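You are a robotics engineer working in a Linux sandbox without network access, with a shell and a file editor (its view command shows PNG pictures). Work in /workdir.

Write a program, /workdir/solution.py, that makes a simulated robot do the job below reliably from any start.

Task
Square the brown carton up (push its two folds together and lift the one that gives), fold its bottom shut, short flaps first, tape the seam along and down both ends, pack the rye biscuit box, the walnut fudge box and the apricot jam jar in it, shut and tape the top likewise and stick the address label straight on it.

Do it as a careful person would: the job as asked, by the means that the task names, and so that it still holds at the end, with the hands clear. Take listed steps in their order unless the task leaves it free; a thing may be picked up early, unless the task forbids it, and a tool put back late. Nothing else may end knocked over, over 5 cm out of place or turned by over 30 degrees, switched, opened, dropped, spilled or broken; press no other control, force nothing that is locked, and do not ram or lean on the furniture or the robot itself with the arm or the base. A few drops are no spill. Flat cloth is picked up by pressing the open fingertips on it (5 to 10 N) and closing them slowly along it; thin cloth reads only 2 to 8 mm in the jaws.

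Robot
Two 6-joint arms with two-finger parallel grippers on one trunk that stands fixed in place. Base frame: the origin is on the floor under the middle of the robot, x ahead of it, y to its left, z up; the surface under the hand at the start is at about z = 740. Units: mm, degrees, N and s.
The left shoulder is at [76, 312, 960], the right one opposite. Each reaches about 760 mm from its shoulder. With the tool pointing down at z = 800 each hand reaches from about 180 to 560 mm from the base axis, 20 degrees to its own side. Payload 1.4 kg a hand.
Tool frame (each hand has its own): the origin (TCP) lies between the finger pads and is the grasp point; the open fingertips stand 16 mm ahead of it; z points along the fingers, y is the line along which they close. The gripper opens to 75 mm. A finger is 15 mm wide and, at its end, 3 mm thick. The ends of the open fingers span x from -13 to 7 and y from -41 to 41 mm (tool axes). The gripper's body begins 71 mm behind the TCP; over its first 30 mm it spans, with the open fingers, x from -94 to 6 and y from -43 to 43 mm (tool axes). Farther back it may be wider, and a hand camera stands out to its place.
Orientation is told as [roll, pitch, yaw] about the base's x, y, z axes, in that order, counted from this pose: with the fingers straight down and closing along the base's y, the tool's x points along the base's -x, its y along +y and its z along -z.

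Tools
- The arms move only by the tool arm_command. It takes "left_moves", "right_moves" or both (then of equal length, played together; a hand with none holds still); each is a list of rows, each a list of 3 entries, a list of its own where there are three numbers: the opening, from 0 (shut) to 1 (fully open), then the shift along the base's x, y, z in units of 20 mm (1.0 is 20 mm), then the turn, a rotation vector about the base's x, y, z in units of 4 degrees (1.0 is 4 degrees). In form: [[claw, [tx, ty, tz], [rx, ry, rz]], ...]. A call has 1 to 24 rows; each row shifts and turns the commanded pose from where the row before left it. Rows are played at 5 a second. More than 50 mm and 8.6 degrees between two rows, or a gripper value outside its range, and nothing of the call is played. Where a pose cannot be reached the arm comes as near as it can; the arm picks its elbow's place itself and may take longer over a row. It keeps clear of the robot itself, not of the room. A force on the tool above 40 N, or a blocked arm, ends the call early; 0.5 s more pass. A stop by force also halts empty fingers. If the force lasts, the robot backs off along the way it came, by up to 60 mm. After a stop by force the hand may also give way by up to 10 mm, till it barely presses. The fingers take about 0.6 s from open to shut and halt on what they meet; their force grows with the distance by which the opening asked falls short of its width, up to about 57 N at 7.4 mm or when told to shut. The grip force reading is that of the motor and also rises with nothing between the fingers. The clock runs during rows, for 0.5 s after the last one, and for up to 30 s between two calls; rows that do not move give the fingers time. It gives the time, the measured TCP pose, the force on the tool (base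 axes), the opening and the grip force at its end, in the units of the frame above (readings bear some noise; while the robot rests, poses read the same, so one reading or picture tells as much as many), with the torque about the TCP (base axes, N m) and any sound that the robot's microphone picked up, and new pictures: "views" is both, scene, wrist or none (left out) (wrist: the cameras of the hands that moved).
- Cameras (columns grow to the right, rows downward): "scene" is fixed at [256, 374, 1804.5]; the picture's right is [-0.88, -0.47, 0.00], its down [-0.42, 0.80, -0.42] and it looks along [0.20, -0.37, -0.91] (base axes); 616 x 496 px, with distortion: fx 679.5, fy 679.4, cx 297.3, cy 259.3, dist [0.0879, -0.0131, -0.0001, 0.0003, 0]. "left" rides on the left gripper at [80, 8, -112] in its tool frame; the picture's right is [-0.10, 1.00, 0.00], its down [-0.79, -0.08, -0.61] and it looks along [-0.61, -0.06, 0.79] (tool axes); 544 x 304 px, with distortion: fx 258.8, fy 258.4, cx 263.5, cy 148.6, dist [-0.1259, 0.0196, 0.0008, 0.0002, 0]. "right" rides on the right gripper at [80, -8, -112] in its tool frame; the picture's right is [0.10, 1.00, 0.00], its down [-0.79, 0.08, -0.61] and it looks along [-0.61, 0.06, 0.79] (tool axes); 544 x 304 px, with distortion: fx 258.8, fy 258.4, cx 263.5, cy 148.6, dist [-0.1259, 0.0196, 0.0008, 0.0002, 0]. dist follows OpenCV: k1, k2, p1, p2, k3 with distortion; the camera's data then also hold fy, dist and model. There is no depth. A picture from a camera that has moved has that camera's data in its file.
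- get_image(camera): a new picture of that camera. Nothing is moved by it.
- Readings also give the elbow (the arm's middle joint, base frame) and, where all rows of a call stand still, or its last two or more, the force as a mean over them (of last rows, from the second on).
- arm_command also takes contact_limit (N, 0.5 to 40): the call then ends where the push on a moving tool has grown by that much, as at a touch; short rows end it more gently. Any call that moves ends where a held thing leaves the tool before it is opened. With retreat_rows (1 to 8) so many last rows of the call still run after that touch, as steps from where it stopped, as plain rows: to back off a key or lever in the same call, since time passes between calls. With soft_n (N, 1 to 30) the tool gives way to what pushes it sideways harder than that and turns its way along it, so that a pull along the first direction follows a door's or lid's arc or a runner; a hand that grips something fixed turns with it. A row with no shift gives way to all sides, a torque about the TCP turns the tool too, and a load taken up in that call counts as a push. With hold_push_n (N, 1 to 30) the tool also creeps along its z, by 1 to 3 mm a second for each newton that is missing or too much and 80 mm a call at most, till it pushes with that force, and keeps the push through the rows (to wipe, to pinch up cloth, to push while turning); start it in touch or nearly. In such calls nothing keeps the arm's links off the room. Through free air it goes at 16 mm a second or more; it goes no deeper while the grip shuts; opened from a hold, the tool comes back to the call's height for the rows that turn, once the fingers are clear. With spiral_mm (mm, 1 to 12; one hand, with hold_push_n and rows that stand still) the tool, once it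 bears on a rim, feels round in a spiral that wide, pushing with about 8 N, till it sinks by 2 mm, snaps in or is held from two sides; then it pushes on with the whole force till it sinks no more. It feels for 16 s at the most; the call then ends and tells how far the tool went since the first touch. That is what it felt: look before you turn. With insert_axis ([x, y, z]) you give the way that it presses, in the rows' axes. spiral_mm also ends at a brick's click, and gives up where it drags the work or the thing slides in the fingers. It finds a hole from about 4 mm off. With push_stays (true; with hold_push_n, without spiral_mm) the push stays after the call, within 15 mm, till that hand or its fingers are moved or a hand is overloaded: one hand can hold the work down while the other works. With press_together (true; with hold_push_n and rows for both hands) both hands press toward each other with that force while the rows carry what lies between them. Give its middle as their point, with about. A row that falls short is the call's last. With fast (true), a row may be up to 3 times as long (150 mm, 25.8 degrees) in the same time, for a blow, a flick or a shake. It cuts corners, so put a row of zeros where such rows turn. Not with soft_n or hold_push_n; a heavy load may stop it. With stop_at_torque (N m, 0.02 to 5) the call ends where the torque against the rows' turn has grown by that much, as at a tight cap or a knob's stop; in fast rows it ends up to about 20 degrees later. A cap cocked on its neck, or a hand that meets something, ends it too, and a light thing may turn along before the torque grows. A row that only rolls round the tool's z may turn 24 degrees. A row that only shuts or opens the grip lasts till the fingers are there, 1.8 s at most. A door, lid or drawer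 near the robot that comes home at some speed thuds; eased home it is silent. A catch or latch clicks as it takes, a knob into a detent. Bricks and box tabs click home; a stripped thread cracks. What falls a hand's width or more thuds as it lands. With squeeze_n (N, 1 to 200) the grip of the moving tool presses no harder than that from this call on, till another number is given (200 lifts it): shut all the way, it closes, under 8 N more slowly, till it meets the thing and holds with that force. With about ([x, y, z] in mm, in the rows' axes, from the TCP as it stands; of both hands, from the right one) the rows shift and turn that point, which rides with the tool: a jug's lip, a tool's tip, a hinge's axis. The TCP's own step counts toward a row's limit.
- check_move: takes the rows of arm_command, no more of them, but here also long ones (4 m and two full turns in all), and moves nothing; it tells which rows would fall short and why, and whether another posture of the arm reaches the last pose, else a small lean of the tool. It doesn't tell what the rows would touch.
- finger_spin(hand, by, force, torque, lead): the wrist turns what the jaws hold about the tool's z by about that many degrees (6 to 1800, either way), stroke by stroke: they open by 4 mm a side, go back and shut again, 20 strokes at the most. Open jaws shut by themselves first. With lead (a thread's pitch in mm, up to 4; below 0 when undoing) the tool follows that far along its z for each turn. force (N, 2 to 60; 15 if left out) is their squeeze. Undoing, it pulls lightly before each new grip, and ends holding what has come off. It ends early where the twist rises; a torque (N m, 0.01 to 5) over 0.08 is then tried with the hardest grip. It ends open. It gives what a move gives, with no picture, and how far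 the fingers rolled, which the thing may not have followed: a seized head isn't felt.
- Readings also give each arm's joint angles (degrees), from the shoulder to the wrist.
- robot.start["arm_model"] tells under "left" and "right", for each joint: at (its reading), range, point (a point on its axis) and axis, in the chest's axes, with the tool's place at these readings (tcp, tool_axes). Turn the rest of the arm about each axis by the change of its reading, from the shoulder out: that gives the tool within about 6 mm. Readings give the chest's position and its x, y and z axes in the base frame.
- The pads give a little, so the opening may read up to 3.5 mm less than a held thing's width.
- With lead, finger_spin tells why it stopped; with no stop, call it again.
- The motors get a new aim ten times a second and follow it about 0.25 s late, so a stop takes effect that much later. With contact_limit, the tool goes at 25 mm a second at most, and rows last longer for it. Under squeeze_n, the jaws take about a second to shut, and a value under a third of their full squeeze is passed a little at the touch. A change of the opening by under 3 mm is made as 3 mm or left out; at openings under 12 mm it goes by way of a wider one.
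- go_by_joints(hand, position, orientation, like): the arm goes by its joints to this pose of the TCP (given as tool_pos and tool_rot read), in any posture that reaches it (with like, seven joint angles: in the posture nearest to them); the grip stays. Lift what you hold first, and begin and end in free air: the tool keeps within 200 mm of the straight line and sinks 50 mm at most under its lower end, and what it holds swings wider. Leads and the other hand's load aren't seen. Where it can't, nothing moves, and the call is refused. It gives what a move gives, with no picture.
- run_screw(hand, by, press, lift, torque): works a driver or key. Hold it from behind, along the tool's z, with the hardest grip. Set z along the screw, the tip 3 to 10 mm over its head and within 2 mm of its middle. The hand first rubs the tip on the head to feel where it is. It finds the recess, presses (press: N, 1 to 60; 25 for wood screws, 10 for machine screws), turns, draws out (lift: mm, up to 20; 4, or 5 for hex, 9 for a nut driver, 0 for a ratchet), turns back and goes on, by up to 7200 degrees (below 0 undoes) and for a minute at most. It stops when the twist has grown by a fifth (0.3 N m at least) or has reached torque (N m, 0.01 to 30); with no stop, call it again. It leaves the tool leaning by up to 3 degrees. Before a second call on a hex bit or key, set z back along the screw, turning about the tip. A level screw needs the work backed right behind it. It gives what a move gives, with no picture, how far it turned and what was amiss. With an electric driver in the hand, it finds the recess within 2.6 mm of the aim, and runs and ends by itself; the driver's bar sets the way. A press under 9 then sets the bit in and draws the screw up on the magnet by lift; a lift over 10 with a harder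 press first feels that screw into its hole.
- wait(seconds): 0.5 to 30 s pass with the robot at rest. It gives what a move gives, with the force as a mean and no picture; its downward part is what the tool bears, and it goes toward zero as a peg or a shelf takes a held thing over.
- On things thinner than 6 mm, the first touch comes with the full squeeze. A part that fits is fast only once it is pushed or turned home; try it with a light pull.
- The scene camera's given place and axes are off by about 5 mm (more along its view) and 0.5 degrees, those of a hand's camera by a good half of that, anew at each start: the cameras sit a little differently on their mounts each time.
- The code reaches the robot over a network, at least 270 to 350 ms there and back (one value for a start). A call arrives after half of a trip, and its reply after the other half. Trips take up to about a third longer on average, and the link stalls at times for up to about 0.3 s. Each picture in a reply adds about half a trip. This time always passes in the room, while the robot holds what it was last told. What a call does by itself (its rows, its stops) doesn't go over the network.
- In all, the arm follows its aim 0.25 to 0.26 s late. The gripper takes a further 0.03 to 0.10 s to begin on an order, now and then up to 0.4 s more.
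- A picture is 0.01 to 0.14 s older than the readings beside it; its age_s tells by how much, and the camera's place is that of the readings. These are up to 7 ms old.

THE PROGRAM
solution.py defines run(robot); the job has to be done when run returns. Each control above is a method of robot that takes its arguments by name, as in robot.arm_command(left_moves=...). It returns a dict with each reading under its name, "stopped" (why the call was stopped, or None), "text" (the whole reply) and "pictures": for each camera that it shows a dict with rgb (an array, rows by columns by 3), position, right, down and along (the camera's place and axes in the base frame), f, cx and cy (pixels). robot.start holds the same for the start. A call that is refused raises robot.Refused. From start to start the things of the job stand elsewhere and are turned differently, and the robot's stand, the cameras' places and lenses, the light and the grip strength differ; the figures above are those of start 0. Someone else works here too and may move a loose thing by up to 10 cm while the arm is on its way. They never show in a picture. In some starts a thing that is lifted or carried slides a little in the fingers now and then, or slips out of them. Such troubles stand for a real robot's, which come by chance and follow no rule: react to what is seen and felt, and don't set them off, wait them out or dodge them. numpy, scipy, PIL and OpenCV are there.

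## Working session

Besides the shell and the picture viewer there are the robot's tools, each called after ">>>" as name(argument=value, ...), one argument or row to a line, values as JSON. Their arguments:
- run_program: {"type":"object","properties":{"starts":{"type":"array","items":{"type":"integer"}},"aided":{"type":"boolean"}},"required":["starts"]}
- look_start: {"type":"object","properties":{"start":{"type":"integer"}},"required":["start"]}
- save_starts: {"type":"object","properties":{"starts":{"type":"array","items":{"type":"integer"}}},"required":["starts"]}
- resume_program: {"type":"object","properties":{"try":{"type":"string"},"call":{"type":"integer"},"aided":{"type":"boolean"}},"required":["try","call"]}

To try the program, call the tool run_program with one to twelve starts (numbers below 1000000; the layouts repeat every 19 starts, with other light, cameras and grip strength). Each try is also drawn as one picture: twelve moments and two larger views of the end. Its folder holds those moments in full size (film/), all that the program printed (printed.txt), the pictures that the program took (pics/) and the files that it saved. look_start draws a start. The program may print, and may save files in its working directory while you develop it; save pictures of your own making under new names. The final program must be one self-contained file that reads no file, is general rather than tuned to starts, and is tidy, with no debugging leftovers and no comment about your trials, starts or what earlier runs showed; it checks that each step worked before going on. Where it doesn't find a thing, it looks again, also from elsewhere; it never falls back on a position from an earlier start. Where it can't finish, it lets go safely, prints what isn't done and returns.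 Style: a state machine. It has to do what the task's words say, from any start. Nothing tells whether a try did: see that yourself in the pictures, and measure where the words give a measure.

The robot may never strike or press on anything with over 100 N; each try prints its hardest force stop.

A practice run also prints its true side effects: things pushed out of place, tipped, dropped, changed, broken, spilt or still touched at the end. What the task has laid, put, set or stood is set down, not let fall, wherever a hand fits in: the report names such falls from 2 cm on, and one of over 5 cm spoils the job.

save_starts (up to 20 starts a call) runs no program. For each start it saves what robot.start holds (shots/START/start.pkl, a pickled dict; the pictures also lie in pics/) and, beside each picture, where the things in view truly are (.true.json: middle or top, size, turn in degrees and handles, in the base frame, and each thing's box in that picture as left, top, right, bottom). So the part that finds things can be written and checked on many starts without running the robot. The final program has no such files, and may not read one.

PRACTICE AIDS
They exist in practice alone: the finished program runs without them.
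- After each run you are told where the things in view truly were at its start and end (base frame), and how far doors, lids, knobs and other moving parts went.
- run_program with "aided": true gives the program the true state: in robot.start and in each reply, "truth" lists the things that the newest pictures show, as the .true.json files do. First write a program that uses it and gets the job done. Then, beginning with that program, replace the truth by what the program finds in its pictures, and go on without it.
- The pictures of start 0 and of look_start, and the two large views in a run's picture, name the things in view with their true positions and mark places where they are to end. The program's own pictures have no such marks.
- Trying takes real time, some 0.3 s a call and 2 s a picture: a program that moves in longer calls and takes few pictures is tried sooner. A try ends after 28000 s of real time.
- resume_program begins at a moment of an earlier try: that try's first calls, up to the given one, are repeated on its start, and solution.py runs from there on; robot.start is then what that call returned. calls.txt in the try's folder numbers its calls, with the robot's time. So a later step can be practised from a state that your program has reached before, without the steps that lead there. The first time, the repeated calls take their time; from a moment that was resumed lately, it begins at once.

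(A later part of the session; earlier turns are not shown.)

>>> run_program(
  starts=[164,173,174,175,176,177,178,179,180,181,182,183],
)

```text
start 164: the program ran to its end; ended at 1314 s after 540 calls; force stops 0; side effects: none; picture: runs/151_start164/film.png
truly, at the start (base frame, mm): brown carton middle [476.0, 146.0, 742.0], turned -64.0 degrees; rye biscuit box middle [523.0, 358.0, 760.0], turned -103.0 degrees; brown carton inside top [433.0, 125.0, 818.0], turned -64.0 degrees; walnut fudge box middle [378.0, 365.0, 758.0], turned -123.0 degrees; apricot jam jar middle [616.0, 320.0, 765.0], turned -95.0 degrees; address label middle [549.0, -178.0, 815.0], turned -116.0 degrees; brown carton back bottom flap middle [460.0, -29.0, 751.0], turned to 0.0 degrees (shut 90.0, open 0.0); brown carton front bottom flap middle [394.0, 106.0, 742.0], turned to 0.0 degrees (shut 90.0, open 0.0); brown carton left bottom flap middle [386.0, 130.0, 748.0], turned to 0.0 degrees (shut 90.0, open 0.0); brown carton left wall middle [464.0, 169.0, 748.0], turned to 2.0 degrees (shut 90.0, open 0.0); brown carton back wall middle [542.0, 11.0, 751.0], turned to 178.0 degrees (shut 90.0, open 0.0); brown carton left top flap middle [543.0, 207.0, 748.0], turned to 0.0 degrees (shut 90.0, open 0.0); label feeder middle [577.0, -191.0, 777.0], turned -116.0 degrees; brown carton front top flap middle [558.0, 186.0, 742.0], turned to 0.0 degrees (shut 90.0, open 0.0); brown carton back top flap middle [624.0, 52.0, 751.0], turned to 0.0 degrees (shut 90.0, open 0.0)
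truly, at the end (base frame, mm): brown carton middle [415.0, -23.0, 795.0], turned 140.0 degrees; address label middle [439.0, 5.0, 850.0], turned -129.0 degrees; red tape gun middle [481.0, -384.0, 769.0], turned 2.0 degrees
truly, parts that move: brown carton back bottom flap turns from 90 (shut) to 0 (open) degrees: 0 at the start, -36.5 to 90.8 on the way, 90 at the end; brown carton front bottom flap turns from 90 (shut) to 0 (open) degrees: 0 at the start, -9.7 to 90.4 on the way, 90 at the end; brown carton left bottom flap turns from 90 (shut) to 0 (open) degrees: 0 at the start, 0 to 124.1 on the way, 89.7 at the end; brown carton left wall turns from 90 (shut) to 0 (open) degrees: 2 at the start, 2 to 135 on the way, 88.8 at the end; brown carton back wall turns from 90 (shut) to 0 (open) degrees: 178 at the start, 45 to 178 on the way, 91.2 at the end; brown carton left top flap turns from 90 (shut) to 0 (open) degrees: 0 at the start, -3.7 to 102.6 on the way, 89.8 at the end; brown carton front top flap turns from 90 (shut) to 0 (open) degrees: 0 at the start, -10.5 to 90.4 on the way, 90.1 at the end; brown carton back top flap turns from 90 (shut) to 0 (open) degrees: 0 at the start, -11.9 to 90.8 on the way, 90.1 at the end
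pack: the top is not where it was
The parcel is packed, taped and labelled.

start 173: the program ran to its end; ended at 1273 s after 525 calls; force stops 0; side effects: none; picture: runs/151_start173/film.png
truly, at the start (base frame, mm): brown carton middle [382.0, 147.0, 742.0], turned -86.0 degrees; rye biscuit box middle [450.0, 390.0, 760.0], turned -90.0 degrees; brown carton inside top [335.0, 144.0, 818.0], turned -86.0 degrees; walnut fudge box middle [356.0, 426.0, 758.0], turned 100.0 degrees; apricot jam jar middle [545.0, 380.0, 765.0], turned -90.0 degrees; address label middle [535.0, -170.0, 815.0], turned -90.0 degrees; brown carton back bottom flap middle [301.0, -8.0, 751.0], turned to 0.0 degrees (shut 90.0, open 0.0); brown carton back wall middle [392.0, -2.0, 751.0], turned to 178.0 degrees (shut 90.0, open 0.0); brown carton front bottom flap middle [291.0, 141.0, 742.0], turned to 0.0 degrees (shut 90.0, open 0.0); brown carton left bottom flap middle [293.0, 167.0, 748.0], turned to 0.0 degrees (shut 90.0, open 0.0); brown carton left wall middle [380.0, 172.0, 748.0], turned to 2.0 degrees (shut 90.0, open 0.0); brown carton back top flap middle [483.0, 4.0, 751.0], turned to 0.0 degrees (shut 90.0, open 0.0); brown carton front top flap middle [473.0, 153.0, 742.0], turned to 0.0 degrees (shut 90.0, open 0.0); brown carton left top flap middle [468.0, 178.0, 748.0], turned to 0.0 degrees (shut 90.0, open 0.0); label feeder middle [565.0, -170.0, 777.0], turned -90.0 degrees; red tape gun middle [436.0, -305.0, 769.0], turned 0.0 degrees
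truly, at the end (base frame, mm): brown carton middle [392.0, -35.0, 795.0], turned 141.0 degrees; address label middle [415.0, -6.0, 850.0], turned -129.0 degrees; red tape gun middle [435.0, -305.0, 769.0], turned 2.0 degrees
truly, parts that move: brown carton back bottom flap turns from 90 (shut) to 0 (open) degrees: 0 at the start, -36.2 to 91 on the way, 90.1 at the end; brown carton back wall turns from 90 (shut) to 0 (open) degrees: 178 at the start, 45 to 178 on the way, 90.3 at the end; brown carton front bottom flap turns from 90 (shut) to 0 (open) degrees: 0 at the start, -8.7 to 90.4 on the way, 90 at the end; brown carton left bottom flap turns from 90 (shut) to 0 (open) degrees: 0 at the start, 0 to 129.6 on the way, 89.7 at the end; brown carton left wall turns from 90 (shut) to 0 (open) degrees: 2 at the start, 2 to 135 on the way, 89.7 at the end; brown carton back top flap turns from 90 (shut) to 0 (open) degrees: 0 at the start, -11 to 91 on the way, 90 at the end; brown carton front top flap turns from 90 (shut) to 0 (open) degrees: 0 at the start, -11.4 to 90.4 on the way, 90.1 at the end; brown carton left top flap turns from 90 (shut) to 0 (open) degrees: 0 at the start, -2 to 102.7 on the way, 89.8 at the end
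The parcel is packed, taped and labelled.

start 174: the program ran to its end; ended at 1217 s after 509 calls; force stops 0; side effects: none; picture: runs/151_start174/film.png
truly, at the start (base frame, mm): brown carton middle [370.0, 34.0, 742.0], turned -107.0 degrees; rye biscuit box middle [405.0, 309.0, 760.0], turned -98.0 degrees; brown carton inside top [325.0, 48.0, 818.0], turned -107.0 degrees; walnut fudge box middle [267.0, 320.0, 758.0], turned -115.0 degrees; apricot jam jar middle [531.0, 243.0, 765.0], turned -63.0 degrees; address label middle [465.0, -250.0, 815.0], turned -79.0 degrees; brown carton back bottom flap middle [238.0, -82.0, 751.0], turned to 0.0 degrees (shut 90.0, open 0.0); brown carton back wall middle [325.0, -109.0, 751.0], turned to 178.0 degrees (shut 90.0, open 0.0); brown carton front bottom flap middle [283.0, 61.0, 742.0], turned to 0.0 degrees (shut 90.0, open 0.0); brown carton left bottom flap middle [294.0, 84.0, 748.0], turned to 0.0 degrees (shut 90.0, open 0.0); brown carton left wall middle [378.0, 58.0, 748.0], turned to 2.0 degrees (shut 90.0, open 0.0); brown carton back top flap middle [412.0, -137.0, 751.0], turned to 0.0 degrees (shut 90.0, open 0.0); brown carton front top flap middle [457.0, 6.0, 742.0], turned to 0.0 degrees (shut 90.0, open 0.0); brown carton left top flap middle [461.0, 31.0, 748.0], turned to 0.0 degrees (shut 90.0, open 0.0); label feeder middle [495.0, -244.0, 777.0], turned -79.0 degrees; red tape gun middle [379.0, -414.0, 769.0], turned 8.0 degrees
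truly, at the end (base frame, mm): brown carton middle [377.0, -43.0, 795.0], turned 144.0 degrees; address label middle [400.0, -14.0, 850.0], turned -127.0 degrees; red tape gun middle [378.0, -413.0, 769.0], turned 10.0 degrees; label feeder middle [495.0, -244.0, 777.0], turned -79.0 degrees
truly, parts that move: brown carton back bottom flap turns from 90 (shut) to 0 (open) degrees: 0 at the start, -27.1 to 91.1 on the way, 90 at the end; brown carton back wall turns from 90 (shut) to 0 (open) degrees: 178 at the start, 45 to 178 on the way, 90.7 at the end; brown carton front bottom flap turns from 90 (shut) to 0 (open) degrees: 0 at the start, -20.7 to 90.4 on the way, 90 at the end; brown carton left bottom flap turns from 90 (shut) to 0 (open) degrees: 0 at the start, 0 to 107 on the way, 89.7 at the end; brown carton left wall turns from 90 (shut) to 0 (open) degrees: 2 at the start, 2 to 135 on the way, 89.3 at the end; brown carton back top flap turns from 90 (shut) to 0 (open) degrees: 0 at the start, -10 to 91 on the way, 90.1 at the end; brown carton front top flap turns from 90 (shut) to 0 (open) degrees: 0 at the start, -10.7 to 90.4 on the way, 90.1 at the end; brown carton left top flap turns from 90 (shut) to 0 (open) degrees: 0 at the start, -2.1 to 103.6 on the way, 89.8 at the end
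The parcel is packed, taped and labelled.

start 175: the program ran to its end; ended at 1347 s after 554 calls; force stops 0; side effects: none; picture: runs/151_start175/film.png
truly, at the start (base frame, mm): brown carton middle [410.0, 197.0, 742.0], turned -85.0 degrees; rye biscuit box middle [388.0, 397.0, 760.0], turned 87.0 degrees; brown carton inside top [363.0, 193.0, 818.0], turned -85.0 degrees; walnut fudge box middle [269.0, 373.0, 758.0], turned 120.0 degrees; apricot jam jar middle [472.0, 416.0, 765.0], turned -69.0 degrees; address label middle [440.0, -148.0, 815.0], turned -90.0 degrees; brown carton back bottom flap middle [332.0, 40.0, 751.0], turned to 0.0 degrees (shut 90.0, open 0.0); brown carton back wall middle [423.0, 48.0, 751.0], turned to 178.0 degrees (shut 90.0, open 0.0); brown carton front bottom flap middle [319.0, 189.0, 742.0], turned to 0.0 degrees (shut 90.0, open 0.0); brown carton left bottom flap middle [321.0, 215.0, 748.0], turned to 0.0 degrees (shut 90.0, open 0.0); brown carton left wall middle [408.0, 222.0, 748.0], turned to 2.0 degrees (shut 90.0, open 0.0); brown carton back top flap middle [514.0, 56.0, 751.0], turned to 0.0 degrees (shut 90.0, open 0.0); label feeder middle [471.0, -148.0, 777.0], turned -90.0 degrees; brown carton left top flap middle [495.0, 230.0, 748.0], turned to 0.0 degrees (shut 90.0, open 0.0); brown carton front top flap middle [501.0, 205.0, 742.0], turned to 0.0 degrees (shut 90.0, open 0.0); parcel leaflet middle [691.0, 33.0, 873.0], turned -95.0 degrees
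truly, at the end (base frame, mm): brown carton middle [390.0, 0.0, 795.0], turned 145.0 degrees; address label middle [414.0, 29.0, 850.0], turned -125.0 degrees; red tape gun middle [397.0, -349.0, 769.0], turned 13.0 degrees; brown carton right wall middle [350.0, 121.0, 795.0], turned to 89.7 degrees (shut 90.0, open 0.0); label feeder middle [471.0, -149.0, 777.0], turned -90.0 degrees
truly, parts that move: brown carton back bottom flap turns from 90 (shut) to 0 (open) degrees: 0 at the start, -33.5 to 90.9 on the way, 90 at the end; brown carton back wall turns from 90 (shut) to 0 (open) degrees: 178 at the start, 45 to 178 on the way, 90.3 at the end; brown carton front bottom flap turns from 90 (shut) to 0 (open) degrees: 0 at the start, -22.8 to 90.4 on the way, 90 at the end; brown carton left bottom flap turns from 90 (shut) to 0 (open) degrees: 0 at the start, 0 to 120.7 on the way, 89.7 at the end; brown carton left wall turns from 90 (shut) to 0 (open) degrees: 2 at the start, 2 to 135 on the way, 89.7 at the end; brown carton back top flap turns from 90 (shut) to 0 (open) degrees: 0 at the start, -10.9 to 90.9 on the way, 90 at the end; brown carton left top flap turns from 90 (shut) to 0 (open) degrees: 0 at the start, -2.6 to 100.1 on the way, 89.8 at the end; brown carton front top flap turns from 90 (shut) to 0 (open) degrees: 0 at the start, -9.6 to 90.4 on the way, 90.1 at the end
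The parcel is packed, taped and labelled.

start 176: the program ran to its end; ended at 869 s after 428 calls; force stops 0; side effects: none; picture: runs/151_start176/film.png
truly, at the start (base frame, mm): brown carton middle [350.0, 81.0, 742.0], turned -110.0 degrees; rye biscuit box middle [416.0, 293.0, 760.0], turned -73.0 degrees; brown carton inside top [306.0, 97.0, 818.0], turned -110.0 degrees; walnut fudge box middle [315.0, 315.0, 758.0], turned -76.0 degrees; apricot jam jar middle [513.0, 317.0, 765.0], turned -59.0 degrees; address label middle [439.0, -262.0, 815.0], turned -82.0 degrees; brown carton back wall middle [298.0, -60.0, 751.0], turned to 178.0 degrees (shut 90.0, open 0.0); brown carton back bottom flap middle [212.0, -28.0, 751.0], turned to 0.0 degrees (shut 90.0, open 0.0); brown carton left bottom flap middle [277.0, 135.0, 748.0], turned to 0.0 degrees (shut 90.0, open 0.0); brown carton back top flap middle [384.0, -91.0, 751.0], turned to 0.0 degrees (shut 90.0, open 0.0); brown carton front bottom flap middle [265.0, 113.0, 742.0], turned to 0.0 degrees (shut 90.0, open 0.0); brown carton left wall middle [359.0, 105.0, 748.0], turned to 2.0 degrees (shut 90.0, open 0.0); brown carton front top flap middle [436.0, 49.0, 742.0], turned to 0.0 degrees (shut 90.0, open 0.0); brown carton left top flap middle [441.0, 74.0, 748.0], turned to 0.0 degrees (shut 90.0, open 0.0); label feeder middle [469.0, -257.0, 777.0], turned -82.0 degrees; parcel leaflet middle [660.0, 48.0, 873.0], turned -91.0 degrees
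truly, at the end (base frame, mm): rye biscuit box middle [452.0, 414.0, 760.0], turned -50.0 degrees; brown carton inside top [266.0, 249.0, 818.0], turned -76.0 degrees; walnut fudge box middle [269.0, 437.0, 758.0], turned -128.0 degrees; apricot jam jar middle [513.0, 317.0, 765.0], turned -59.0 degrees; address label middle [439.0, -262.0, 815.0], turned -82.0 degrees; red tape gun middle [428.0, -455.0, 769.0], turned -2.0 degrees; brown carton left wall middle [306.0, 284.0, 748.0], turned to 2.0 degrees (shut 90.0, open 0.0); brown carton left top flap middle [391.0, 305.0, 748.0], turned to 0.0 degrees (shut 90.0, open 0.0); brown carton left bottom flap middle [221.0, 264.0, 748.0], turned to 0.0 degrees (shut 90.0, open 0.0); brown carton front top flap middle [401.0, 281.0, 742.0], turned to 0.1 degrees (shut 90.0, open 0.0); brown carton front bottom flap middle [223.0, 239.0, 742.0], turned to 0.1 degrees (shut 90.0, open 0.0); label feeder middle [469.0, -257.0, 777.0], turned -82.0 degrees; brown carton back wall middle [347.0, 114.0, 751.0], turned to 178.0 degrees (shut 90.0, open 0.0); brown carton back top flap middle [436.0, 136.0, 751.0], turned to 0.0 degrees (shut 90.0, open 0.0)
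truly, parts that move: brown carton back wall turns from 90 (shut) to 0 (open) degrees: 178 at the start, 178 to 178 on the way, 178 at the end; brown carton back bottom flap turns from 90 (shut) to 0 (open) degrees: 0 at the start, 0 to 0 on the way, 0 at the end; brown carton left bottom flap turns from 90 (shut) to 0 (open) degrees: 0 at the start, 0 to 0 on the way, 0 at the end; brown carton back top flap turns from 90 (shut) to 0 (open) degrees: 0 at the start, 0 to 0 on the way, 0 at the end; brown carton front bottom flap turns from 90 (shut) to 0 (open) degrees: 0 at the start, 0 to 0.1 on the way, 0.1 at the end; brown carton left wall turns from 90 (shut) to 0 (open) degrees: 2 at the start, 2 to 2 on the way, 2 at the end; brown carton front top flap turns from 90 (shut) to 0 (open) degrees: 0 at the start, 0 to 0.1 on the way, 0.1 at the end; brown carton left top flap turns from 90 (shut) to 0 (open) degrees: 0 at the start, 0 to 0 on the way, 0 at the end
square: the carton stayed flat
square: the carton stayed flat
square: the carton stayed flat
square: the carton stayed flat
Not done: square the carton up; fold and tape the bottom; pack the rye biscuit box; pack the walnut fudge box; pack the apricot jam jar; fold and tape the top; put the tape gun back; stick the label on

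start 177: the program crashed; ended at 61 s after 20 calls; force stops 0; side effects: none; picture: runs/151_start177/film.png
truly, at the start (base frame, mm): brown carton middle [398.0, 174.0, 742.0], turned -99.0 degrees; rye biscuit box middle [452.0, 360.0, 760.0], turned 74.0 degrees; brown carton inside top [352.0, 181.0, 818.0], turned -99.0 degrees; walnut fudge box middle [319.0, 391.0, 758.0], turned 123.0 degrees; apricot jam jar middle [542.0, 354.0, 765.0], turned -88.0 degrees; address label middle [516.0, -134.0, 815.0], turned -96.0 degrees; brown carton back bottom flap middle [284.0, 40.0, 751.0], turned to 0.0 degrees (shut 90.0, open 0.0); brown carton back wall middle [374.0, 26.0, 751.0], turned to 178.0 degrees (shut 90.0, open 0.0); brown carton back top flap middle [464.0, 11.0, 751.0], turned to 0.0 degrees (shut 90.0, open 0.0); brown carton front bottom flap middle [308.0, 188.0, 742.0], turned to 0.0 degrees (shut 90.0, open 0.0); brown carton left bottom flap middle [316.0, 212.0, 748.0], turned to 0.0 degrees (shut 90.0, open 0.0); brown carton left wall middle [402.0, 198.0, 748.0], turned to 2.0 degrees (shut 90.0, open 0.0); brown carton front top flap middle [488.0, 159.0, 742.0], turned to 0.0 degrees (shut 90.0, open 0.0); brown carton left top flap middle [489.0, 184.0, 748.0], turned to 0.0 degrees (shut 90.0, open 0.0); label feeder middle [547.0, -137.0, 777.0], turned -96.0 degrees; red tape gun middle [428.0, -324.0, 769.0], turned 13.0 degrees
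truly, at the end (base frame, mm): brown carton middle [398.0, 174.0, 742.0], turned -99.0 degrees; rye biscuit box middle [452.0, 360.0, 760.0], turned 74.0 degrees; brown carton inside top [352.0, 181.0, 818.0], turned -99.0 degrees; walnut fudge box middle [319.0, 391.0, 758.0], turned 123.0 degrees; apricot jam jar middle [542.0, 354.0, 765.0], turned -88.0 degrees; address label middle [516.0, -134.0, 815.0], turned -96.0 degrees; red tape gun middle [428.0, -324.0, 769.0], turned 13.0 degrees; brown carton left bottom flap middle [316.0, 212.0, 748.0], turned to 0.0 degrees (shut 90.0, open 0.0); brown carton front bottom flap middle [308.0, 188.0, 742.0], turned to 0.0 degrees (shut 90.0, open 0.0); brown carton left wall middle [402.0, 198.0, 748.0], turned to 2.0 degrees (shut 90.0, open 0.0)
truly, parts that move: brown carton back bottom flap turns from 90 (shut) to 0 (open) degrees: 0 at the start, 0 to 0 on the way, 0 at the end; brown carton back wall turns from 90 (shut) to 0 (open) degrees: 178 at the start, 178 to 178 on the way, 178 at the end; brown carton back top flap turns from 90 (shut) to 0 (open) degrees: 0 at the start, 0 to 0 on the way, 0 at the end; brown carton front bottom flap turns from 90 (shut) to 0 (open) degrees: 0 at the start, 0 to 0 on the way, 0 at the end; brown carton left bottom flap turns from 90 (shut) to 0 (open) degrees: 0 at the start, 0 to 0 on the way, 0 at the end; brown carton left wall turns from 90 (shut) to 0 (open) degrees: 2 at the start, 2 to 2 on the way, 2 at the end; brown carton front top flap turns from 90 (shut) to 0 (open) degrees: 0 at the start, 0 to 0 on the way, 0 at the end; brown carton left top flap turns from 90 (shut) to 0 (open) degrees: 0 at the start, 0 to 0 on the way, 0 at the end
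solution.py:1024: RuntimeWarning: Mean of empty slice.
  shown = vec(u + np.nonzero(dark[rows[0] + 1])[0].mean(), v + rows[0])
  ret = ret.dtype.type(ret / rcount)
Traceback (most recent call last):
  File "solution.py", line 2655, in run
    Job(robot).run()
    ~~~~~~~~~~~~~~^^
  File "solution.py", line 1397, in run
    self.step()
    ~~~~~~~~~^^
  File "solution.py", line 1405, in step
    self.state = getattr(self, self.state)()
                 ~~~~~~~~~~~~~~~~~~~~~~~~~^^
  File "solution.py", line 1585, in survey
    self.search_view(view)
    ~~~~~~~~~~~~~~~~^^^^^^
  File "solution.py", line 1556, in search_view
    self.learn_from(view)
    ~~~~~~~~~~~~~~~^^^^^^
  File "solution.py", line 1549, in learn_from
    found, count = np.sum(list(world.observe(view, world.things).values()), 0)
                               ~~~~~~~~~~~~~^^^^^^^^^^^^^^^^^^^^
  File "solution.py", line 961, in observe
    x, cov_after, owner, found = fit_edges(view, seen, mean, cov, self.random)
                                 ~~~~~~~~~^^^^^^^^^^^^^^^^^^^^^^^^^^^^^^^^^^^^
  File "solution.py", line 674, in fit_edges
    owner, place, normal, outer = view.outline(blocks)
                                  ~~~~~~~~~~~~^^^^^^^^
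  File "solution.py", line 611, in outline
    count = min(int(2 * b.half[k] * scale / 7 + .5), 24)
                ~~~^^^^^^^^^^^^^^^^^^^^^^^^^^^^^^^^
ValueError: cannot convert float NaN to integer

start 178: the program ran to its end; ended at 1278 s after 541 calls; force stops 0; side effects: none; picture: runs/151_start178/film.png
truly, at the start (base frame, mm): brown carton middle [359.0, 25.0, 742.0], turned -90.0 degrees; rye biscuit box middle [400.0, 240.0, 760.0], turned -90.0 degrees; brown carton inside top [312.0, 25.0, 818.0], turned -90.0 degrees; walnut fudge box middle [305.0, 212.0, 758.0], turned -80.0 degrees; apricot jam jar middle [495.0, 230.0, 765.0], turned -90.0 degrees; address label middle [485.0, -320.0, 815.0], turned -90.0 degrees; brown carton back wall middle [359.0, -125.0, 751.0], turned to 178.0 degrees (shut 90.0, open 0.0); brown carton back bottom flap middle [268.0, -125.0, 751.0], turned to 0.0 degrees (shut 90.0, open 0.0); brown carton back top flap middle [451.0, -125.0, 751.0], turned to 0.0 degrees (shut 90.0, open 0.0); brown carton front bottom flap middle [268.0, 25.0, 742.0], turned to 0.0 degrees (shut 90.0, open 0.0); brown carton left wall middle [359.0, 50.0, 748.0], turned to 2.0 degrees (shut 90.0, open 0.0); brown carton left bottom flap middle [272.0, 50.0, 748.0], turned to 0.0 degrees (shut 90.0, open 0.0); brown carton front top flap middle [451.0, 25.0, 742.0], turned to 0.0 degrees (shut 90.0, open 0.0); brown carton left top flap middle [447.0, 50.0, 748.0], turned to 0.0 degrees (shut 90.0, open 0.0); label feeder middle [515.0, -320.0, 777.0], turned -90.0 degrees; parcel leaflet middle [705.0, -70.0, 873.0], turned -90.0 degrees
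truly, at the end (base frame, mm): brown carton middle [406.0, -46.0, 795.0], turned 141.0 degrees; address label middle [432.0, -18.0, 850.0], turned -129.0 degrees; red tape gun middle [385.0, -455.0, 769.0], turned 3.0 degrees; label feeder middle [515.0, -320.0, 777.0], turned -90.0 degrees
truly, parts that move: brown carton back wall turns from 90 (shut) to 0 (open) degrees: 178 at the start, 45 to 178 on the way, 91 at the end; brown carton back bottom flap turns from 90 (shut) to 0 (open) degrees: 0 at the start, -42.4 to 90.8 on the way, 90 at the end; brown carton back top flap turns from 90 (shut) to 0 (open) degrees: 0 at the start, -11.2 to 90.8 on the way, 90 at the end; brown carton front bottom flap turns from 90 (shut) to 0 (open) degrees: 0 at the start, -24.1 to 90.3 on the way, 90 at the end; brown carton left wall turns from 90 (shut) to 0 (open) degrees: 2 at the start, 2 to 135 on the way, 89 at the end; brown carton left bottom flap turns from 90 (shut) to 0 (open) degrees: 0 at the start, 0 to 111.2 on the way, 89.7 at the end; brown carton front top flap turns from 90 (shut) to 0 (open) degrees: 0 at the start, -9.5 to 90.4 on the way, 90.1 at the end; brown carton left top flap turns from 90 (shut) to 0 (open) degrees: 0 at the start, -2.5 to 99.8 on the way, 89.8 at the end
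The parcel is packed, taped and labelled.

start 179: the program ran to its end; ended at 1570 s after 654 calls; force stops 1, the hardest at 42 N; side effects: none; picture: runs/151_start179/film.png
truly, at the start (base frame, mm): brown carton middle [323.0, 127.0, 742.0], turned -85.0 degrees; rye biscuit box middle [366.0, 346.0, 760.0], turned 100.0 degrees; brown carton inside top [276.0, 123.0, 818.0], turned -85.0 degrees; walnut fudge box middle [228.0, 386.0, 758.0], turned -2.0 degrees; apricot jam jar middle [466.0, 367.0, 765.0], turned -105.0 degrees; address label middle [429.0, -219.0, 815.0], turned -90.0 degrees; brown carton back bottom flap middle [244.0, -30.0, 751.0], turned to 0.0 degrees (shut 90.0, open 0.0); brown carton back wall middle [335.0, -23.0, 751.0], turned to 178.0 degrees (shut 90.0, open 0.0); brown carton front bottom flap middle [232.0, 119.0, 742.0], turned to 0.0 degrees (shut 90.0, open 0.0); brown carton left bottom flap middle [234.0, 145.0, 748.0], turned to 0.0 degrees (shut 90.0, open 0.0); brown carton left wall middle [321.0, 152.0, 748.0], turned to 2.0 degrees (shut 90.0, open 0.0); brown carton back top flap middle [426.0, -15.0, 751.0], turned to 0.0 degrees (shut 90.0, open 0.0); brown carton front top flap middle [414.0, 134.0, 742.0], turned to 0.0 degrees (shut 90.0, open 0.0); brown carton left top flap middle [408.0, 159.0, 748.0], turned to 0.0 degrees (shut 90.0, open 0.0); label feeder middle [459.0, -219.0, 777.0], turned -90.0 degrees; parcel leaflet middle [639.0, 38.0, 873.0], turned -90.0 degrees
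truly, at the end (base frame, mm): brown carton middle [339.0, -23.0, 795.0], turned 144.0 degrees; address label middle [367.0, 2.0, 850.0], turned -126.0 degrees; red tape gun middle [412.0, -382.0, 769.0], turned 1.0 degrees; label feeder middle [459.0, -219.0, 777.0], turned -90.0 degrees; brown carton right wall middle [304.0, 98.0, 795.0], turned to 92.2 degrees (shut 90.0, open 0.0)
truly, parts that move: brown carton back bottom flap turns from 90 (shut) to 0 (open) degrees: 0 at the start, -15.2 to 90.9 on the way, 90 at the end; brown carton back wall turns from 90 (shut) to 0 (open) degrees: 178 at the start, 45 to 178 on the way, 87.8 at the end; brown carton front bottom flap turns from 90 (shut) to 0 (open) degrees: 0 at the start, -9.1 to 90.4 on the way, 90 at the end; brown carton left bottom flap turns from 90 (shut) to 0 (open) degrees: 0 at the start, 0 to 117.9 on the way, 89.7 at the end; brown carton left wall turns from 90 (shut) to 0 (open) degrees: 2 at the start, 2 to 135 on the way, 92.2 at the end; brown carton back top flap turns from 90 (shut) to 0 (open) degrees: 0 at the start, -35.6 to 90.4 on the way, 90 at the end; brown carton front top flap turns from 90 (shut) to 0 (open) degrees: 0 at the start, -11.2 to 90.4 on the way, 90.1 at the end; brown carton left top flap turns from 90 (shut) to 0 (open) degrees: 0 at the start, -2 to 113.3 on the way, 89.8 at the end
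pick_goods: stopped in row 5 (left hand): the held thing left the tool; the commanded pose is now the measured one
fold_long: stopped in row 5 (left hand): the force on the tool passed its limit at 42 N (the readings are from after the stop); the commanded pose is now the measured one
The parcel is packed, taped and labelled.

start 180: the program ran to its end; ended at 1510 s after 630 calls; force stops 0; side effects: none; picture: runs/151_start180/film.png
truly, at the start (base frame, mm): brown carton middle [470.0, 184.0, 742.0], turned -83.0 degrees; rye biscuit box middle [464.0, 438.0, 760.0], turned -89.0 degrees; brown carton inside top [423.0, 178.0, 818.0], turned -83.0 degrees; walnut fudge box middle [321.0, 403.0, 758.0], turned 153.0 degrees; apricot jam jar middle [556.0, 411.0, 765.0], turned -73.0 degrees; address label middle [525.0, -125.0, 815.0], turned -99.0 degrees; brown carton back bottom flap middle [399.0, 24.0, 751.0], turned to 0.0 degrees (shut 90.0, open 0.0); brown carton front bottom flap middle [379.0, 172.0, 742.0], turned to 0.0 degrees (shut 90.0, open 0.0); brown carton left bottom flap middle [380.0, 198.0, 748.0], turned to 0.0 degrees (shut 90.0, open 0.0); brown carton back wall middle [489.0, 36.0, 751.0], turned to 178.0 degrees (shut 90.0, open 0.0); brown carton left wall middle [467.0, 209.0, 748.0], turned to 2.0 degrees (shut 90.0, open 0.0); brown carton back top flap middle [580.0, 47.0, 751.0], turned to 0.0 degrees (shut 90.0, open 0.0); label feeder middle [556.0, -129.0, 777.0], turned -99.0 degrees; brown carton left top flap middle [554.0, 220.0, 748.0], turned to 0.0 degrees (shut 90.0, open 0.0); brown carton front top flap middle [561.0, 196.0, 742.0], turned to 0.0 degrees (shut 90.0, open 0.0); red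 tape gun middle [462.0, -321.0, 769.0], turned 9.0 degrees
truly, at the end (base frame, mm): brown carton middle [385.0, -9.0, 795.0], turned 148.0 degrees; address label middle [405.0, 18.0, 850.0], turned -124.0 degrees; red tape gun middle [471.0, -320.0, 769.0], turned 11.0 degrees
truly, parts that move: brown carton back bottom flap turns from 90 (shut) to 0 (open) degrees: 0 at the start, -36.3 to 90.8 on the way, 90 at the end; brown carton front bottom flap turns from 90 (shut) to 0 (open) degrees: 0 at the start, -23.1 to 90.3 on the way, 90 at the end; brown carton left bottom flap turns from 90 (shut) to 0 (open) degrees: 0 at the start, 0 to 105.5 on the way, 89.7 at the end; brown carton back wall turns from 90 (shut) to 0 (open) degrees: 178 at the start, 45 to 178 on the way, 91.7 at the end; brown carton left wall turns from 90 (shut) to 0 (open) degrees: 2 at the start, 2 to 135 on the way, 88.3 at the end; brown carton back top flap turns from 90 (shut) to 0 (open) degrees: 0 at the start, -8.8 to 90.7 on the way, 89.9 at the end; brown carton left top flap turns from 90 (shut) to 0 (open) degrees: 0 at the start, -2.1 to 101.5 on the way, 89.8 at the end; brown carton front top flap turns from 90 (shut) to 0 (open) degrees: 0 at the start, -9.8 to 90.4 on the way, 90.1 at the end
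square: there is no room beside the folds
The parcel is packed, taped and labelled.

start 181: the program ran to its end; ended at 1302 s after 517 calls; force stops 0; side effects: none; picture: runs/151_start181/film.png
truly, at the start (base frame, mm): brown carton middle [456.0, 53.0, 742.0], turned -81.0 degrees; rye biscuit box middle [533.0, 267.0, 760.0], turned 78.0 degrees; brown carton inside top [410.0, 46.0, 818.0], turned -81.0 degrees; walnut fudge box middle [399.0, 279.0, 758.0], turned 48.0 degrees; apricot jam jar middle [632.0, 267.0, 765.0], turned -95.0 degrees; address label middle [586.0, -248.0, 815.0], turned -77.0 degrees; brown carton back bottom flap middle [389.0, -109.0, 751.0], turned to 0.0 degrees (shut 90.0, open 0.0); brown carton front bottom flap middle [366.0, 39.0, 742.0], turned to 0.0 degrees (shut 90.0, open 0.0); brown carton left bottom flap middle [366.0, 65.0, 748.0], turned to 0.0 degrees (shut 90.0, open 0.0); brown carton back wall middle [479.0, -95.0, 751.0], turned to 178.0 degrees (shut 90.0, open 0.0); brown carton left wall middle [452.0, 78.0, 748.0], turned to 2.0 degrees (shut 90.0, open 0.0); brown carton back top flap middle [570.0, -81.0, 751.0], turned to 0.0 degrees (shut 90.0, open 0.0); brown carton left top flap middle [539.0, 92.0, 748.0], turned to 0.0 degrees (shut 90.0, open 0.0); brown carton front top flap middle [546.0, 68.0, 742.0], turned to 0.0 degrees (shut 90.0, open 0.0); label feeder middle [616.0, -241.0, 777.0], turned -77.0 degrees
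truly, at the end (base frame, mm): brown carton middle [381.0, -32.0, 795.0], turned 147.0 degrees; address label middle [393.0, 6.0, 850.0], turned -123.0 degrees; red tape gun middle [455.0, -445.0, 769.0], turned 5.0 degrees
truly, parts that move: brown carton back bottom flap turns from 90 (shut) to 0 (open) degrees: 0 at the start, -21.8 to 91 on the way, 90 at the end; brown carton front bottom flap turns from 90 (shut) to 0 (open) degrees: 0 at the start, -9.4 to 90.4 on the way, 90 at the end; brown carton left bottom flap turns from 90 (shut) to 0 (open) degrees: 0 at the start, 0 to 125.9 on the way, 89.7 at the end; brown carton back wall turns from 90 (shut) to 0 (open) degrees: 178 at the start, 45 to 178 on the way, 89.3 at the end; brown carton left wall turns from 90 (shut) to 0 (open) degrees: 2 at the start, 2 to 135 on the way, 90.7 at the end; brown carton back top flap turns from 90 (shut) to 0 (open) degrees: 0 at the start, -11.1 to 90.9 on the way, 90.1 at the end; brown carton left top flap turns from 90 (shut) to 0 (open) degrees: 0 at the start, -1.9 to 102 on the way, 89.8 at the end; brown carton front top flap turns from 90 (shut) to 0 (open) degrees: 0 at the start, -10.5 to 90.4 on the way, 90.1 at the end
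lay_label: the top is not where it was
lay_label: the top is not where it was
The parcel is packed, taped and labelled.

start 182: the program ran to its end; ended at 1304 s after 530 calls; force stops 0; side effects: none; picture: runs/151_start182/film.png
truly, at the start (base frame, mm): rye biscuit box middle [400.0, 340.0, 760.0], turned -90.0 degrees; brown carton inside top [355.0, 147.0, 818.0], turned -108.0 degrees; walnut fudge box middle [268.0, 397.0, 758.0], turned -117.0 degrees; apricot jam jar middle [495.0, 330.0, 765.0], turned -90.0 degrees; address label middle [485.0, -220.0, 815.0], turned -90.0 degrees; brown carton back bottom flap middle [267.0, 17.0, 751.0], turned to 0.0 degrees (shut 90.0, open 0.0); brown carton back wall middle [354.0, -11.0, 751.0], turned to 178.0 degrees (shut 90.0, open 0.0); brown carton left bottom flap middle [324.0, 183.0, 748.0], turned to 0.0 degrees (shut 90.0, open 0.0); brown carton front bottom flap middle [313.0, 160.0, 742.0], turned to 0.0 degrees (shut 90.0, open 0.0); brown carton back top flap middle [441.0, -38.0, 751.0], turned to 0.0 degrees (shut 90.0, open 0.0); brown carton left wall middle [407.0, 156.0, 748.0], turned to 2.0 degrees (shut 90.0, open 0.0); brown carton front top flap middle [487.0, 105.0, 742.0], turned to 0.0 degrees (shut 90.0, open 0.0); brown carton left top flap middle [491.0, 130.0, 748.0], turned to 0.0 degrees (shut 90.0, open 0.0); label feeder middle [515.0, -220.0, 777.0], turned -90.0 degrees; red tape gun middle [386.0, -355.0, 769.0], turned 0.0 degrees; parcel leaflet middle [705.0, 30.0, 873.0], turned -90.0 degrees
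truly, at the end (base frame, mm): brown carton middle [403.0, -29.0, 795.0], turned 146.0 degrees; address label middle [429.0, -3.0, 850.0], turned -125.0 degrees; red tape gun middle [392.0, -350.0, 769.0], turned 1.0 degrees; label feeder middle [515.0, -220.0, 777.0], turned -90.0 degrees
truly, parts that move: brown carton back bottom flap turns from 90 (shut) to 0 (open) degrees: 0 at the start, -27.6 to 91 on the way, 90 at the end; brown carton back wall turns from 90 (shut) to 0 (open) degrees: 178 at the start, 45 to 178 on the way, 90 at the end; brown carton left bottom flap turns from 90 (shut) to 0 (open) degrees: 0 at the start, 0 to 106.6 on the way, 89.7 at the end; brown carton front bottom flap turns from 90 (shut) to 0 (open) degrees: 0 at the start, -24.2 to 90.4 on the way, 90 at the end; brown carton back top flap turns from 90 (shut) to 0 (open) degrees: 0 at the start, -10.7 to 91 on the way, 90.1 at the end; brown carton left wall turns from 90 (shut) to 0 (open) degrees: 2 at the start, 2 to 135 on the way, 90 at the end; brown carton front top flap turns from 90 (shut) to 0 (open) degrees: 0 at the start, -12.4 to 90.4 on the way, 90.1 at the end; brown carton left top flap turns from 90 (shut) to 0 (open) degrees: 0 at the start, -2.5 to 103.4 on the way, 89.8 at the end
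The parcel is packed, taped and labelled.

start 183: the program ran to its end; ended at 1021 s after 451 calls; force stops 0; side effects: parcel fudge was dropped, not set down; walnut fudge box was let fall 7 cm into its place; picture: runs/151_start183/film.png
truly, at the start (base frame, mm): brown carton middle [476.0, 146.0, 742.0], turned -64.0 degrees; rye biscuit box middle [523.0, 358.0, 760.0], turned -103.0 degrees; brown carton inside top [433.0, 125.0, 818.0], turned -64.0 degrees; walnut fudge box middle [379.0, 365.0, 758.0], turned -123.0 degrees; apricot jam jar middle [616.0, 320.0, 765.0], turned -95.0 degrees; address label middle [549.0, -178.0, 815.0], turned -116.0 degrees; brown carton front bottom flap middle [394.0, 106.0, 742.0], turned to 0.0 degrees (shut 90.0, open 0.0); brown carton back bottom flap middle [460.0, -29.0, 751.0], turned to 0.0 degrees (shut 90.0, open 0.0); brown carton left bottom flap middle [386.0, 130.0, 748.0], turned to 0.0 degrees (shut 90.0, open 0.0); brown carton left wall middle [465.0, 168.0, 748.0], turned to 2.0 degrees (shut 90.0, open 0.0); brown carton back wall middle [542.0, 11.0, 751.0], turned to 178.0 degrees (shut 90.0, open 0.0); brown carton left top flap middle [543.0, 207.0, 748.0], turned to 0.0 degrees (shut 90.0, open 0.0); brown carton front top flap middle [558.0, 186.0, 742.0], turned to 0.0 degrees (shut 90.0, open 0.0); label feeder middle [577.0, -191.0, 777.0], turned -116.0 degrees; brown carton back top flap middle [624.0, 51.0, 751.0], turned to 0.0 degrees (shut 90.0, open 0.0)
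truly, at the end (base frame, mm): brown carton middle [419.0, -25.0, 795.0], turned 147.0 degrees; rye biscuit box middle [452.0, 86.0, 767.0], turned 146.0 degrees; brown carton inside top [461.0, 39.0, 748.0], turned 147.0 degrees; walnut fudge box middle [462.0, 358.0, 792.0], turned 179.0 degrees; apricot jam jar middle [616.0, 320.0, 765.0], turned -95.0 degrees; address label middle [549.0, -178.0, 815.0], turned -116.0 degrees; red tape gun middle [501.0, -396.0, 769.0], turned 48.0 degrees; brown carton right top flap middle [373.0, 96.0, 882.0], turned to -1.3 degrees (shut 90.0, open 0.0)
truly, parts that move: brown carton front bottom flap turns from 90 (shut) to 0 (open) degrees: 0 at the start, -8.7 to 90.4 on the way, 90.1 at the end; brown carton back bottom flap turns from 90 (shut) to 0 (open) degrees: 0 at the start, -35.8 to 90.8 on the way, 90 at the end; brown carton left bottom flap turns from 90 (shut) to 0 (open) degrees: 0 at the start, 0 to 130.6 on the way, 89.8 at the end; brown carton left wall turns from 90 (shut) to 0 (open) degrees: 2 at the start, 2 to 135 on the way, 88.6 at the end; brown carton back wall turns from 90 (shut) to 0 (open) degrees: 178 at the start, 45 to 178 on the way, 91.4 at the end; brown carton left top flap turns from 90 (shut) to 0 (open) degrees: 0 at the start, -1.8 to 4.3 on the way, -1.5 at the end; brown carton front top flap turns from 90 (shut) to 0 (open) degrees: 0 at the start, -10.3 to 4.1 on the way, -10.3 at the end; brown carton back top flap turns from 90 (shut) to 0 (open) degrees: 0 at the start, -11.5 to 9.7 on the way, -11.4 at the end
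pack: stopped in row 7 (left hand): the held thing left the tool; the commanded pose is now the measured one
pick_goods: the walnut fudge box is not to be seen
pick_goods: the walnut fudge box is not where it was
pick_goods: the walnut fudge box is not in the fingers
pick_goods: the walnut fudge box is not where it was
pick_goods: the walnut fudge box is not to be seen
Not done: pack the walnut fudge box; pack the apricot jam jar; fold and tape the top; put the tape gun back; stick the label on
```

```bash
cd /workdir; sed -n 1005,1040p solution.py; sed -n 375,459p src/d_job.py
```

```text
        if abs(miss) < 5:
            self.update(slopes, slopes @ self.cov @ slopes.T + .2, vec(miss), np.zeros((1, 1)))

    def measure_fingertips(self, hand, views):
        """Finds how the camera sits on the hand from where the open fingertips show."""
        view, slot = views[0], self.slots[hand + ' camera']
        lightest = np.max([v.colour[..., 0] for v in views], 0)
        for tip in FINGERTIPS:
            slopes = self.aim(view)
            slopes[:, self.slots[hand]] = 0
            point = view.hands[hand].p + view.hands[hand].R @ tip
            uv = view.project(point)
            u, v = np.rint(uv).astype(int) - 16
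            window = np.exp(lightest[v:v + 32, u:u + 32])
            low, high = np.percentile(window, (3, 70))
            dark = window < (low + high) / 2
            rows = np.nonzero(dark.sum(1) >= 2)[0]
            if high < 1.6 * low or not 0 < rows[0] < 28:
                continue
            shown = vec(u + np.nonzero(dark[rows[0] + 1])[0].mean(), v + rows[0])
            motions = np.vstack([-np.eye(3), -np.radians(np.cross(np.eye(3), point - view.eye))])
            slopes = (view.project(point + motions) - uv).T @ slopes
            cov = slopes @ self.cov @ slopes.T + .7 * np.eye(2)
            self.update(slopes, cov, shown - uv, np.zeros((2, 2)))

    def settle(self):
        """Hands the joints' offsets to the arms, and takes the cameras as known from now on."""
        for name in ['scene', *HANDS, *(hand + ' camera' for hand in HANDS)]:
            self.put(name, self[name], 1e-3)
        self.arms.offsets = {hand: self[hand] for hand in HANDS}


# ---------------------------------------------------------------- how the hands meet the things

LABEL_ASIDE = -38  # from the seam to the middle of the label

    def feel_table(self, sleeve):
        """Sets the fingertips on the table beside the folds, and learns its height from that."""
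        arms = self.arms
        for hand, pose in sleeve.beside(9, (-14, -14)).items():
            for _ in range(3):
                touched = arms.move(**{hand: pose}, step=1.3, contact_limit=7)
                arms.shift(hand, arms.goal(hand).R[:, 2] * 3, step=1.5, rest=2)
                if not touched or arms.force(hand)[2] > 4:
                    break
            if touched:
                self.world.touch_table(hand)
            arms.shift(hand, Z * 8)
        self.world.settle()
        self.settled = True

    def fold_gives(self, sleeve, heights):
        """Pushes the folds together and lifts the right one; they come nearer if it gives."""
        arms, low = self.arms, (4, 4.5)

        def misses(poses):
            return {hand: poses[hand].aim - arms.pose(hand).p for hand in HANDS}

        def span():
            return norm(np.subtract(*(pose.p + pose.R @ vec(-3, 0, 16) for pose in map(arms.pose, HANDS))))

        def span_after(*steps):
            arms.together([sleeve.squeezed(*step, heights) for step in steps], step=7, swing=3)
            return span()

        arms.together([sleeve.beside(8, low)], step=6, learn=1)
        sleeve.floor += max(arms.force('left')[2] - 5, 0) / 5
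        arms.together([sleeve.beside(-3, low), sleeve.squeezed(2, 5, low)], step=3)
        sleeve.felt = {hand: -miss @ sleeve.u for hand, miss in misses(sleeve.squeezed(2, 5, low)).items()}
        gives, touching_span = False, span()
        if max(map(abs, sleeve.felt.values())) < 14 and sleeve.felt['left'] - sleeve.felt['right'] < 16:
            for _ in range(4):
                arms.together([sleeve.beside(7, heights), sleeve.beside(0, heights)], step=3.5, learn=.8)
                sleeve.floor += max(arms.force('left')[2] - 7, 0) / 7
                if all(abs(miss[2]) < .6 and abs(miss @ sleeve.u) < 1.5
                       for miss in misses(sleeve.beside(0, heights)).values()):
                    break
            if span_after((2, 6)) > touching_span - 9:
                flat = span_after((3, 16))
                span_after((8, 21), (9, 24))
                gives = span_after((9, 29)) > flat - 25 and 6 < flat - span_after((14, 22), (22, 18), (32, 16)) < 45
        if not gives:
            arms.untrim()
            arms.together([{hand: Pose(arms.pose(hand).p - sleeve.u * SIDE[hand] * out + Z * up) for hand in HANDS}
                           for out, up in ((0, 1), (10, 4), (16, 30))], step=8)
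        return gives

    def square(self):
        """Pushes the folds together and lifts the right one, which gives."""
        arms, world = self.arms, self.world
        before = world['flat carton']
        spare, *stance = self.squeezing_stance(before, leans=(30, 24))
        if spare < -8:
            raise Trouble('there is no room beside the folds')
        for hand, pose in Sleeve(*before, *stance).beside(9, (40, 40)).items():
            self.travel(hand, pose)
        self.look_at_flat((3, 3, 1))
        if norm(world['flat carton'] - before) > 10:
            return 'make_room'
        sleeve = Sleeve(*world['flat carton'], *stance)
        arms.together([sleeve.beside(9, (14, 16))], step=15, learn=.8)
        if not self.settled:
            self.feel_table(sleeve)
        self.place = place = world['flat carton']
        sleeve = Sleeve(*place, *stance)
        heights = FOLD_HEIGHTS[self.tries['squeezed'] % len(FOLD_HEIGHTS)]
        self.tries['squeezed'] += 1
        if self.fold_gives(sleeve, heights):
            arms.together([sleeve.squeezed(angle, np.interp(angle, (40, 90), (15, 4)), heights)
                           for angle in range(40, 91, 10)], step=7)
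            arms.together([sleeve.squeezed(angle, 0, heights) for angle in range(90, 29, -10)], step=12)
            arms.move(right=[sleeve.finger('right', 250, 85), sleeve.finger('right', 245, 135)], step=15)
        views = self.shots('scene', *HANDS)
        following = self.tell_carton([('flat carton', place, (12, 12, 5)),
                                      ('lying carton', (*place, 30, 0), (8, 8, 3, 8, 1))], views)
        if following == 'make_room' and norm(world['flat carton'] - place) > 15:
            self.look('feeder', (6, 6, 3), views)
        if following == 'make_room' and self.tries['squeezed'] >= 2 * len(FOLD_HEIGHTS):
            raise Trouble('the carton stayed flat')
        return following
```

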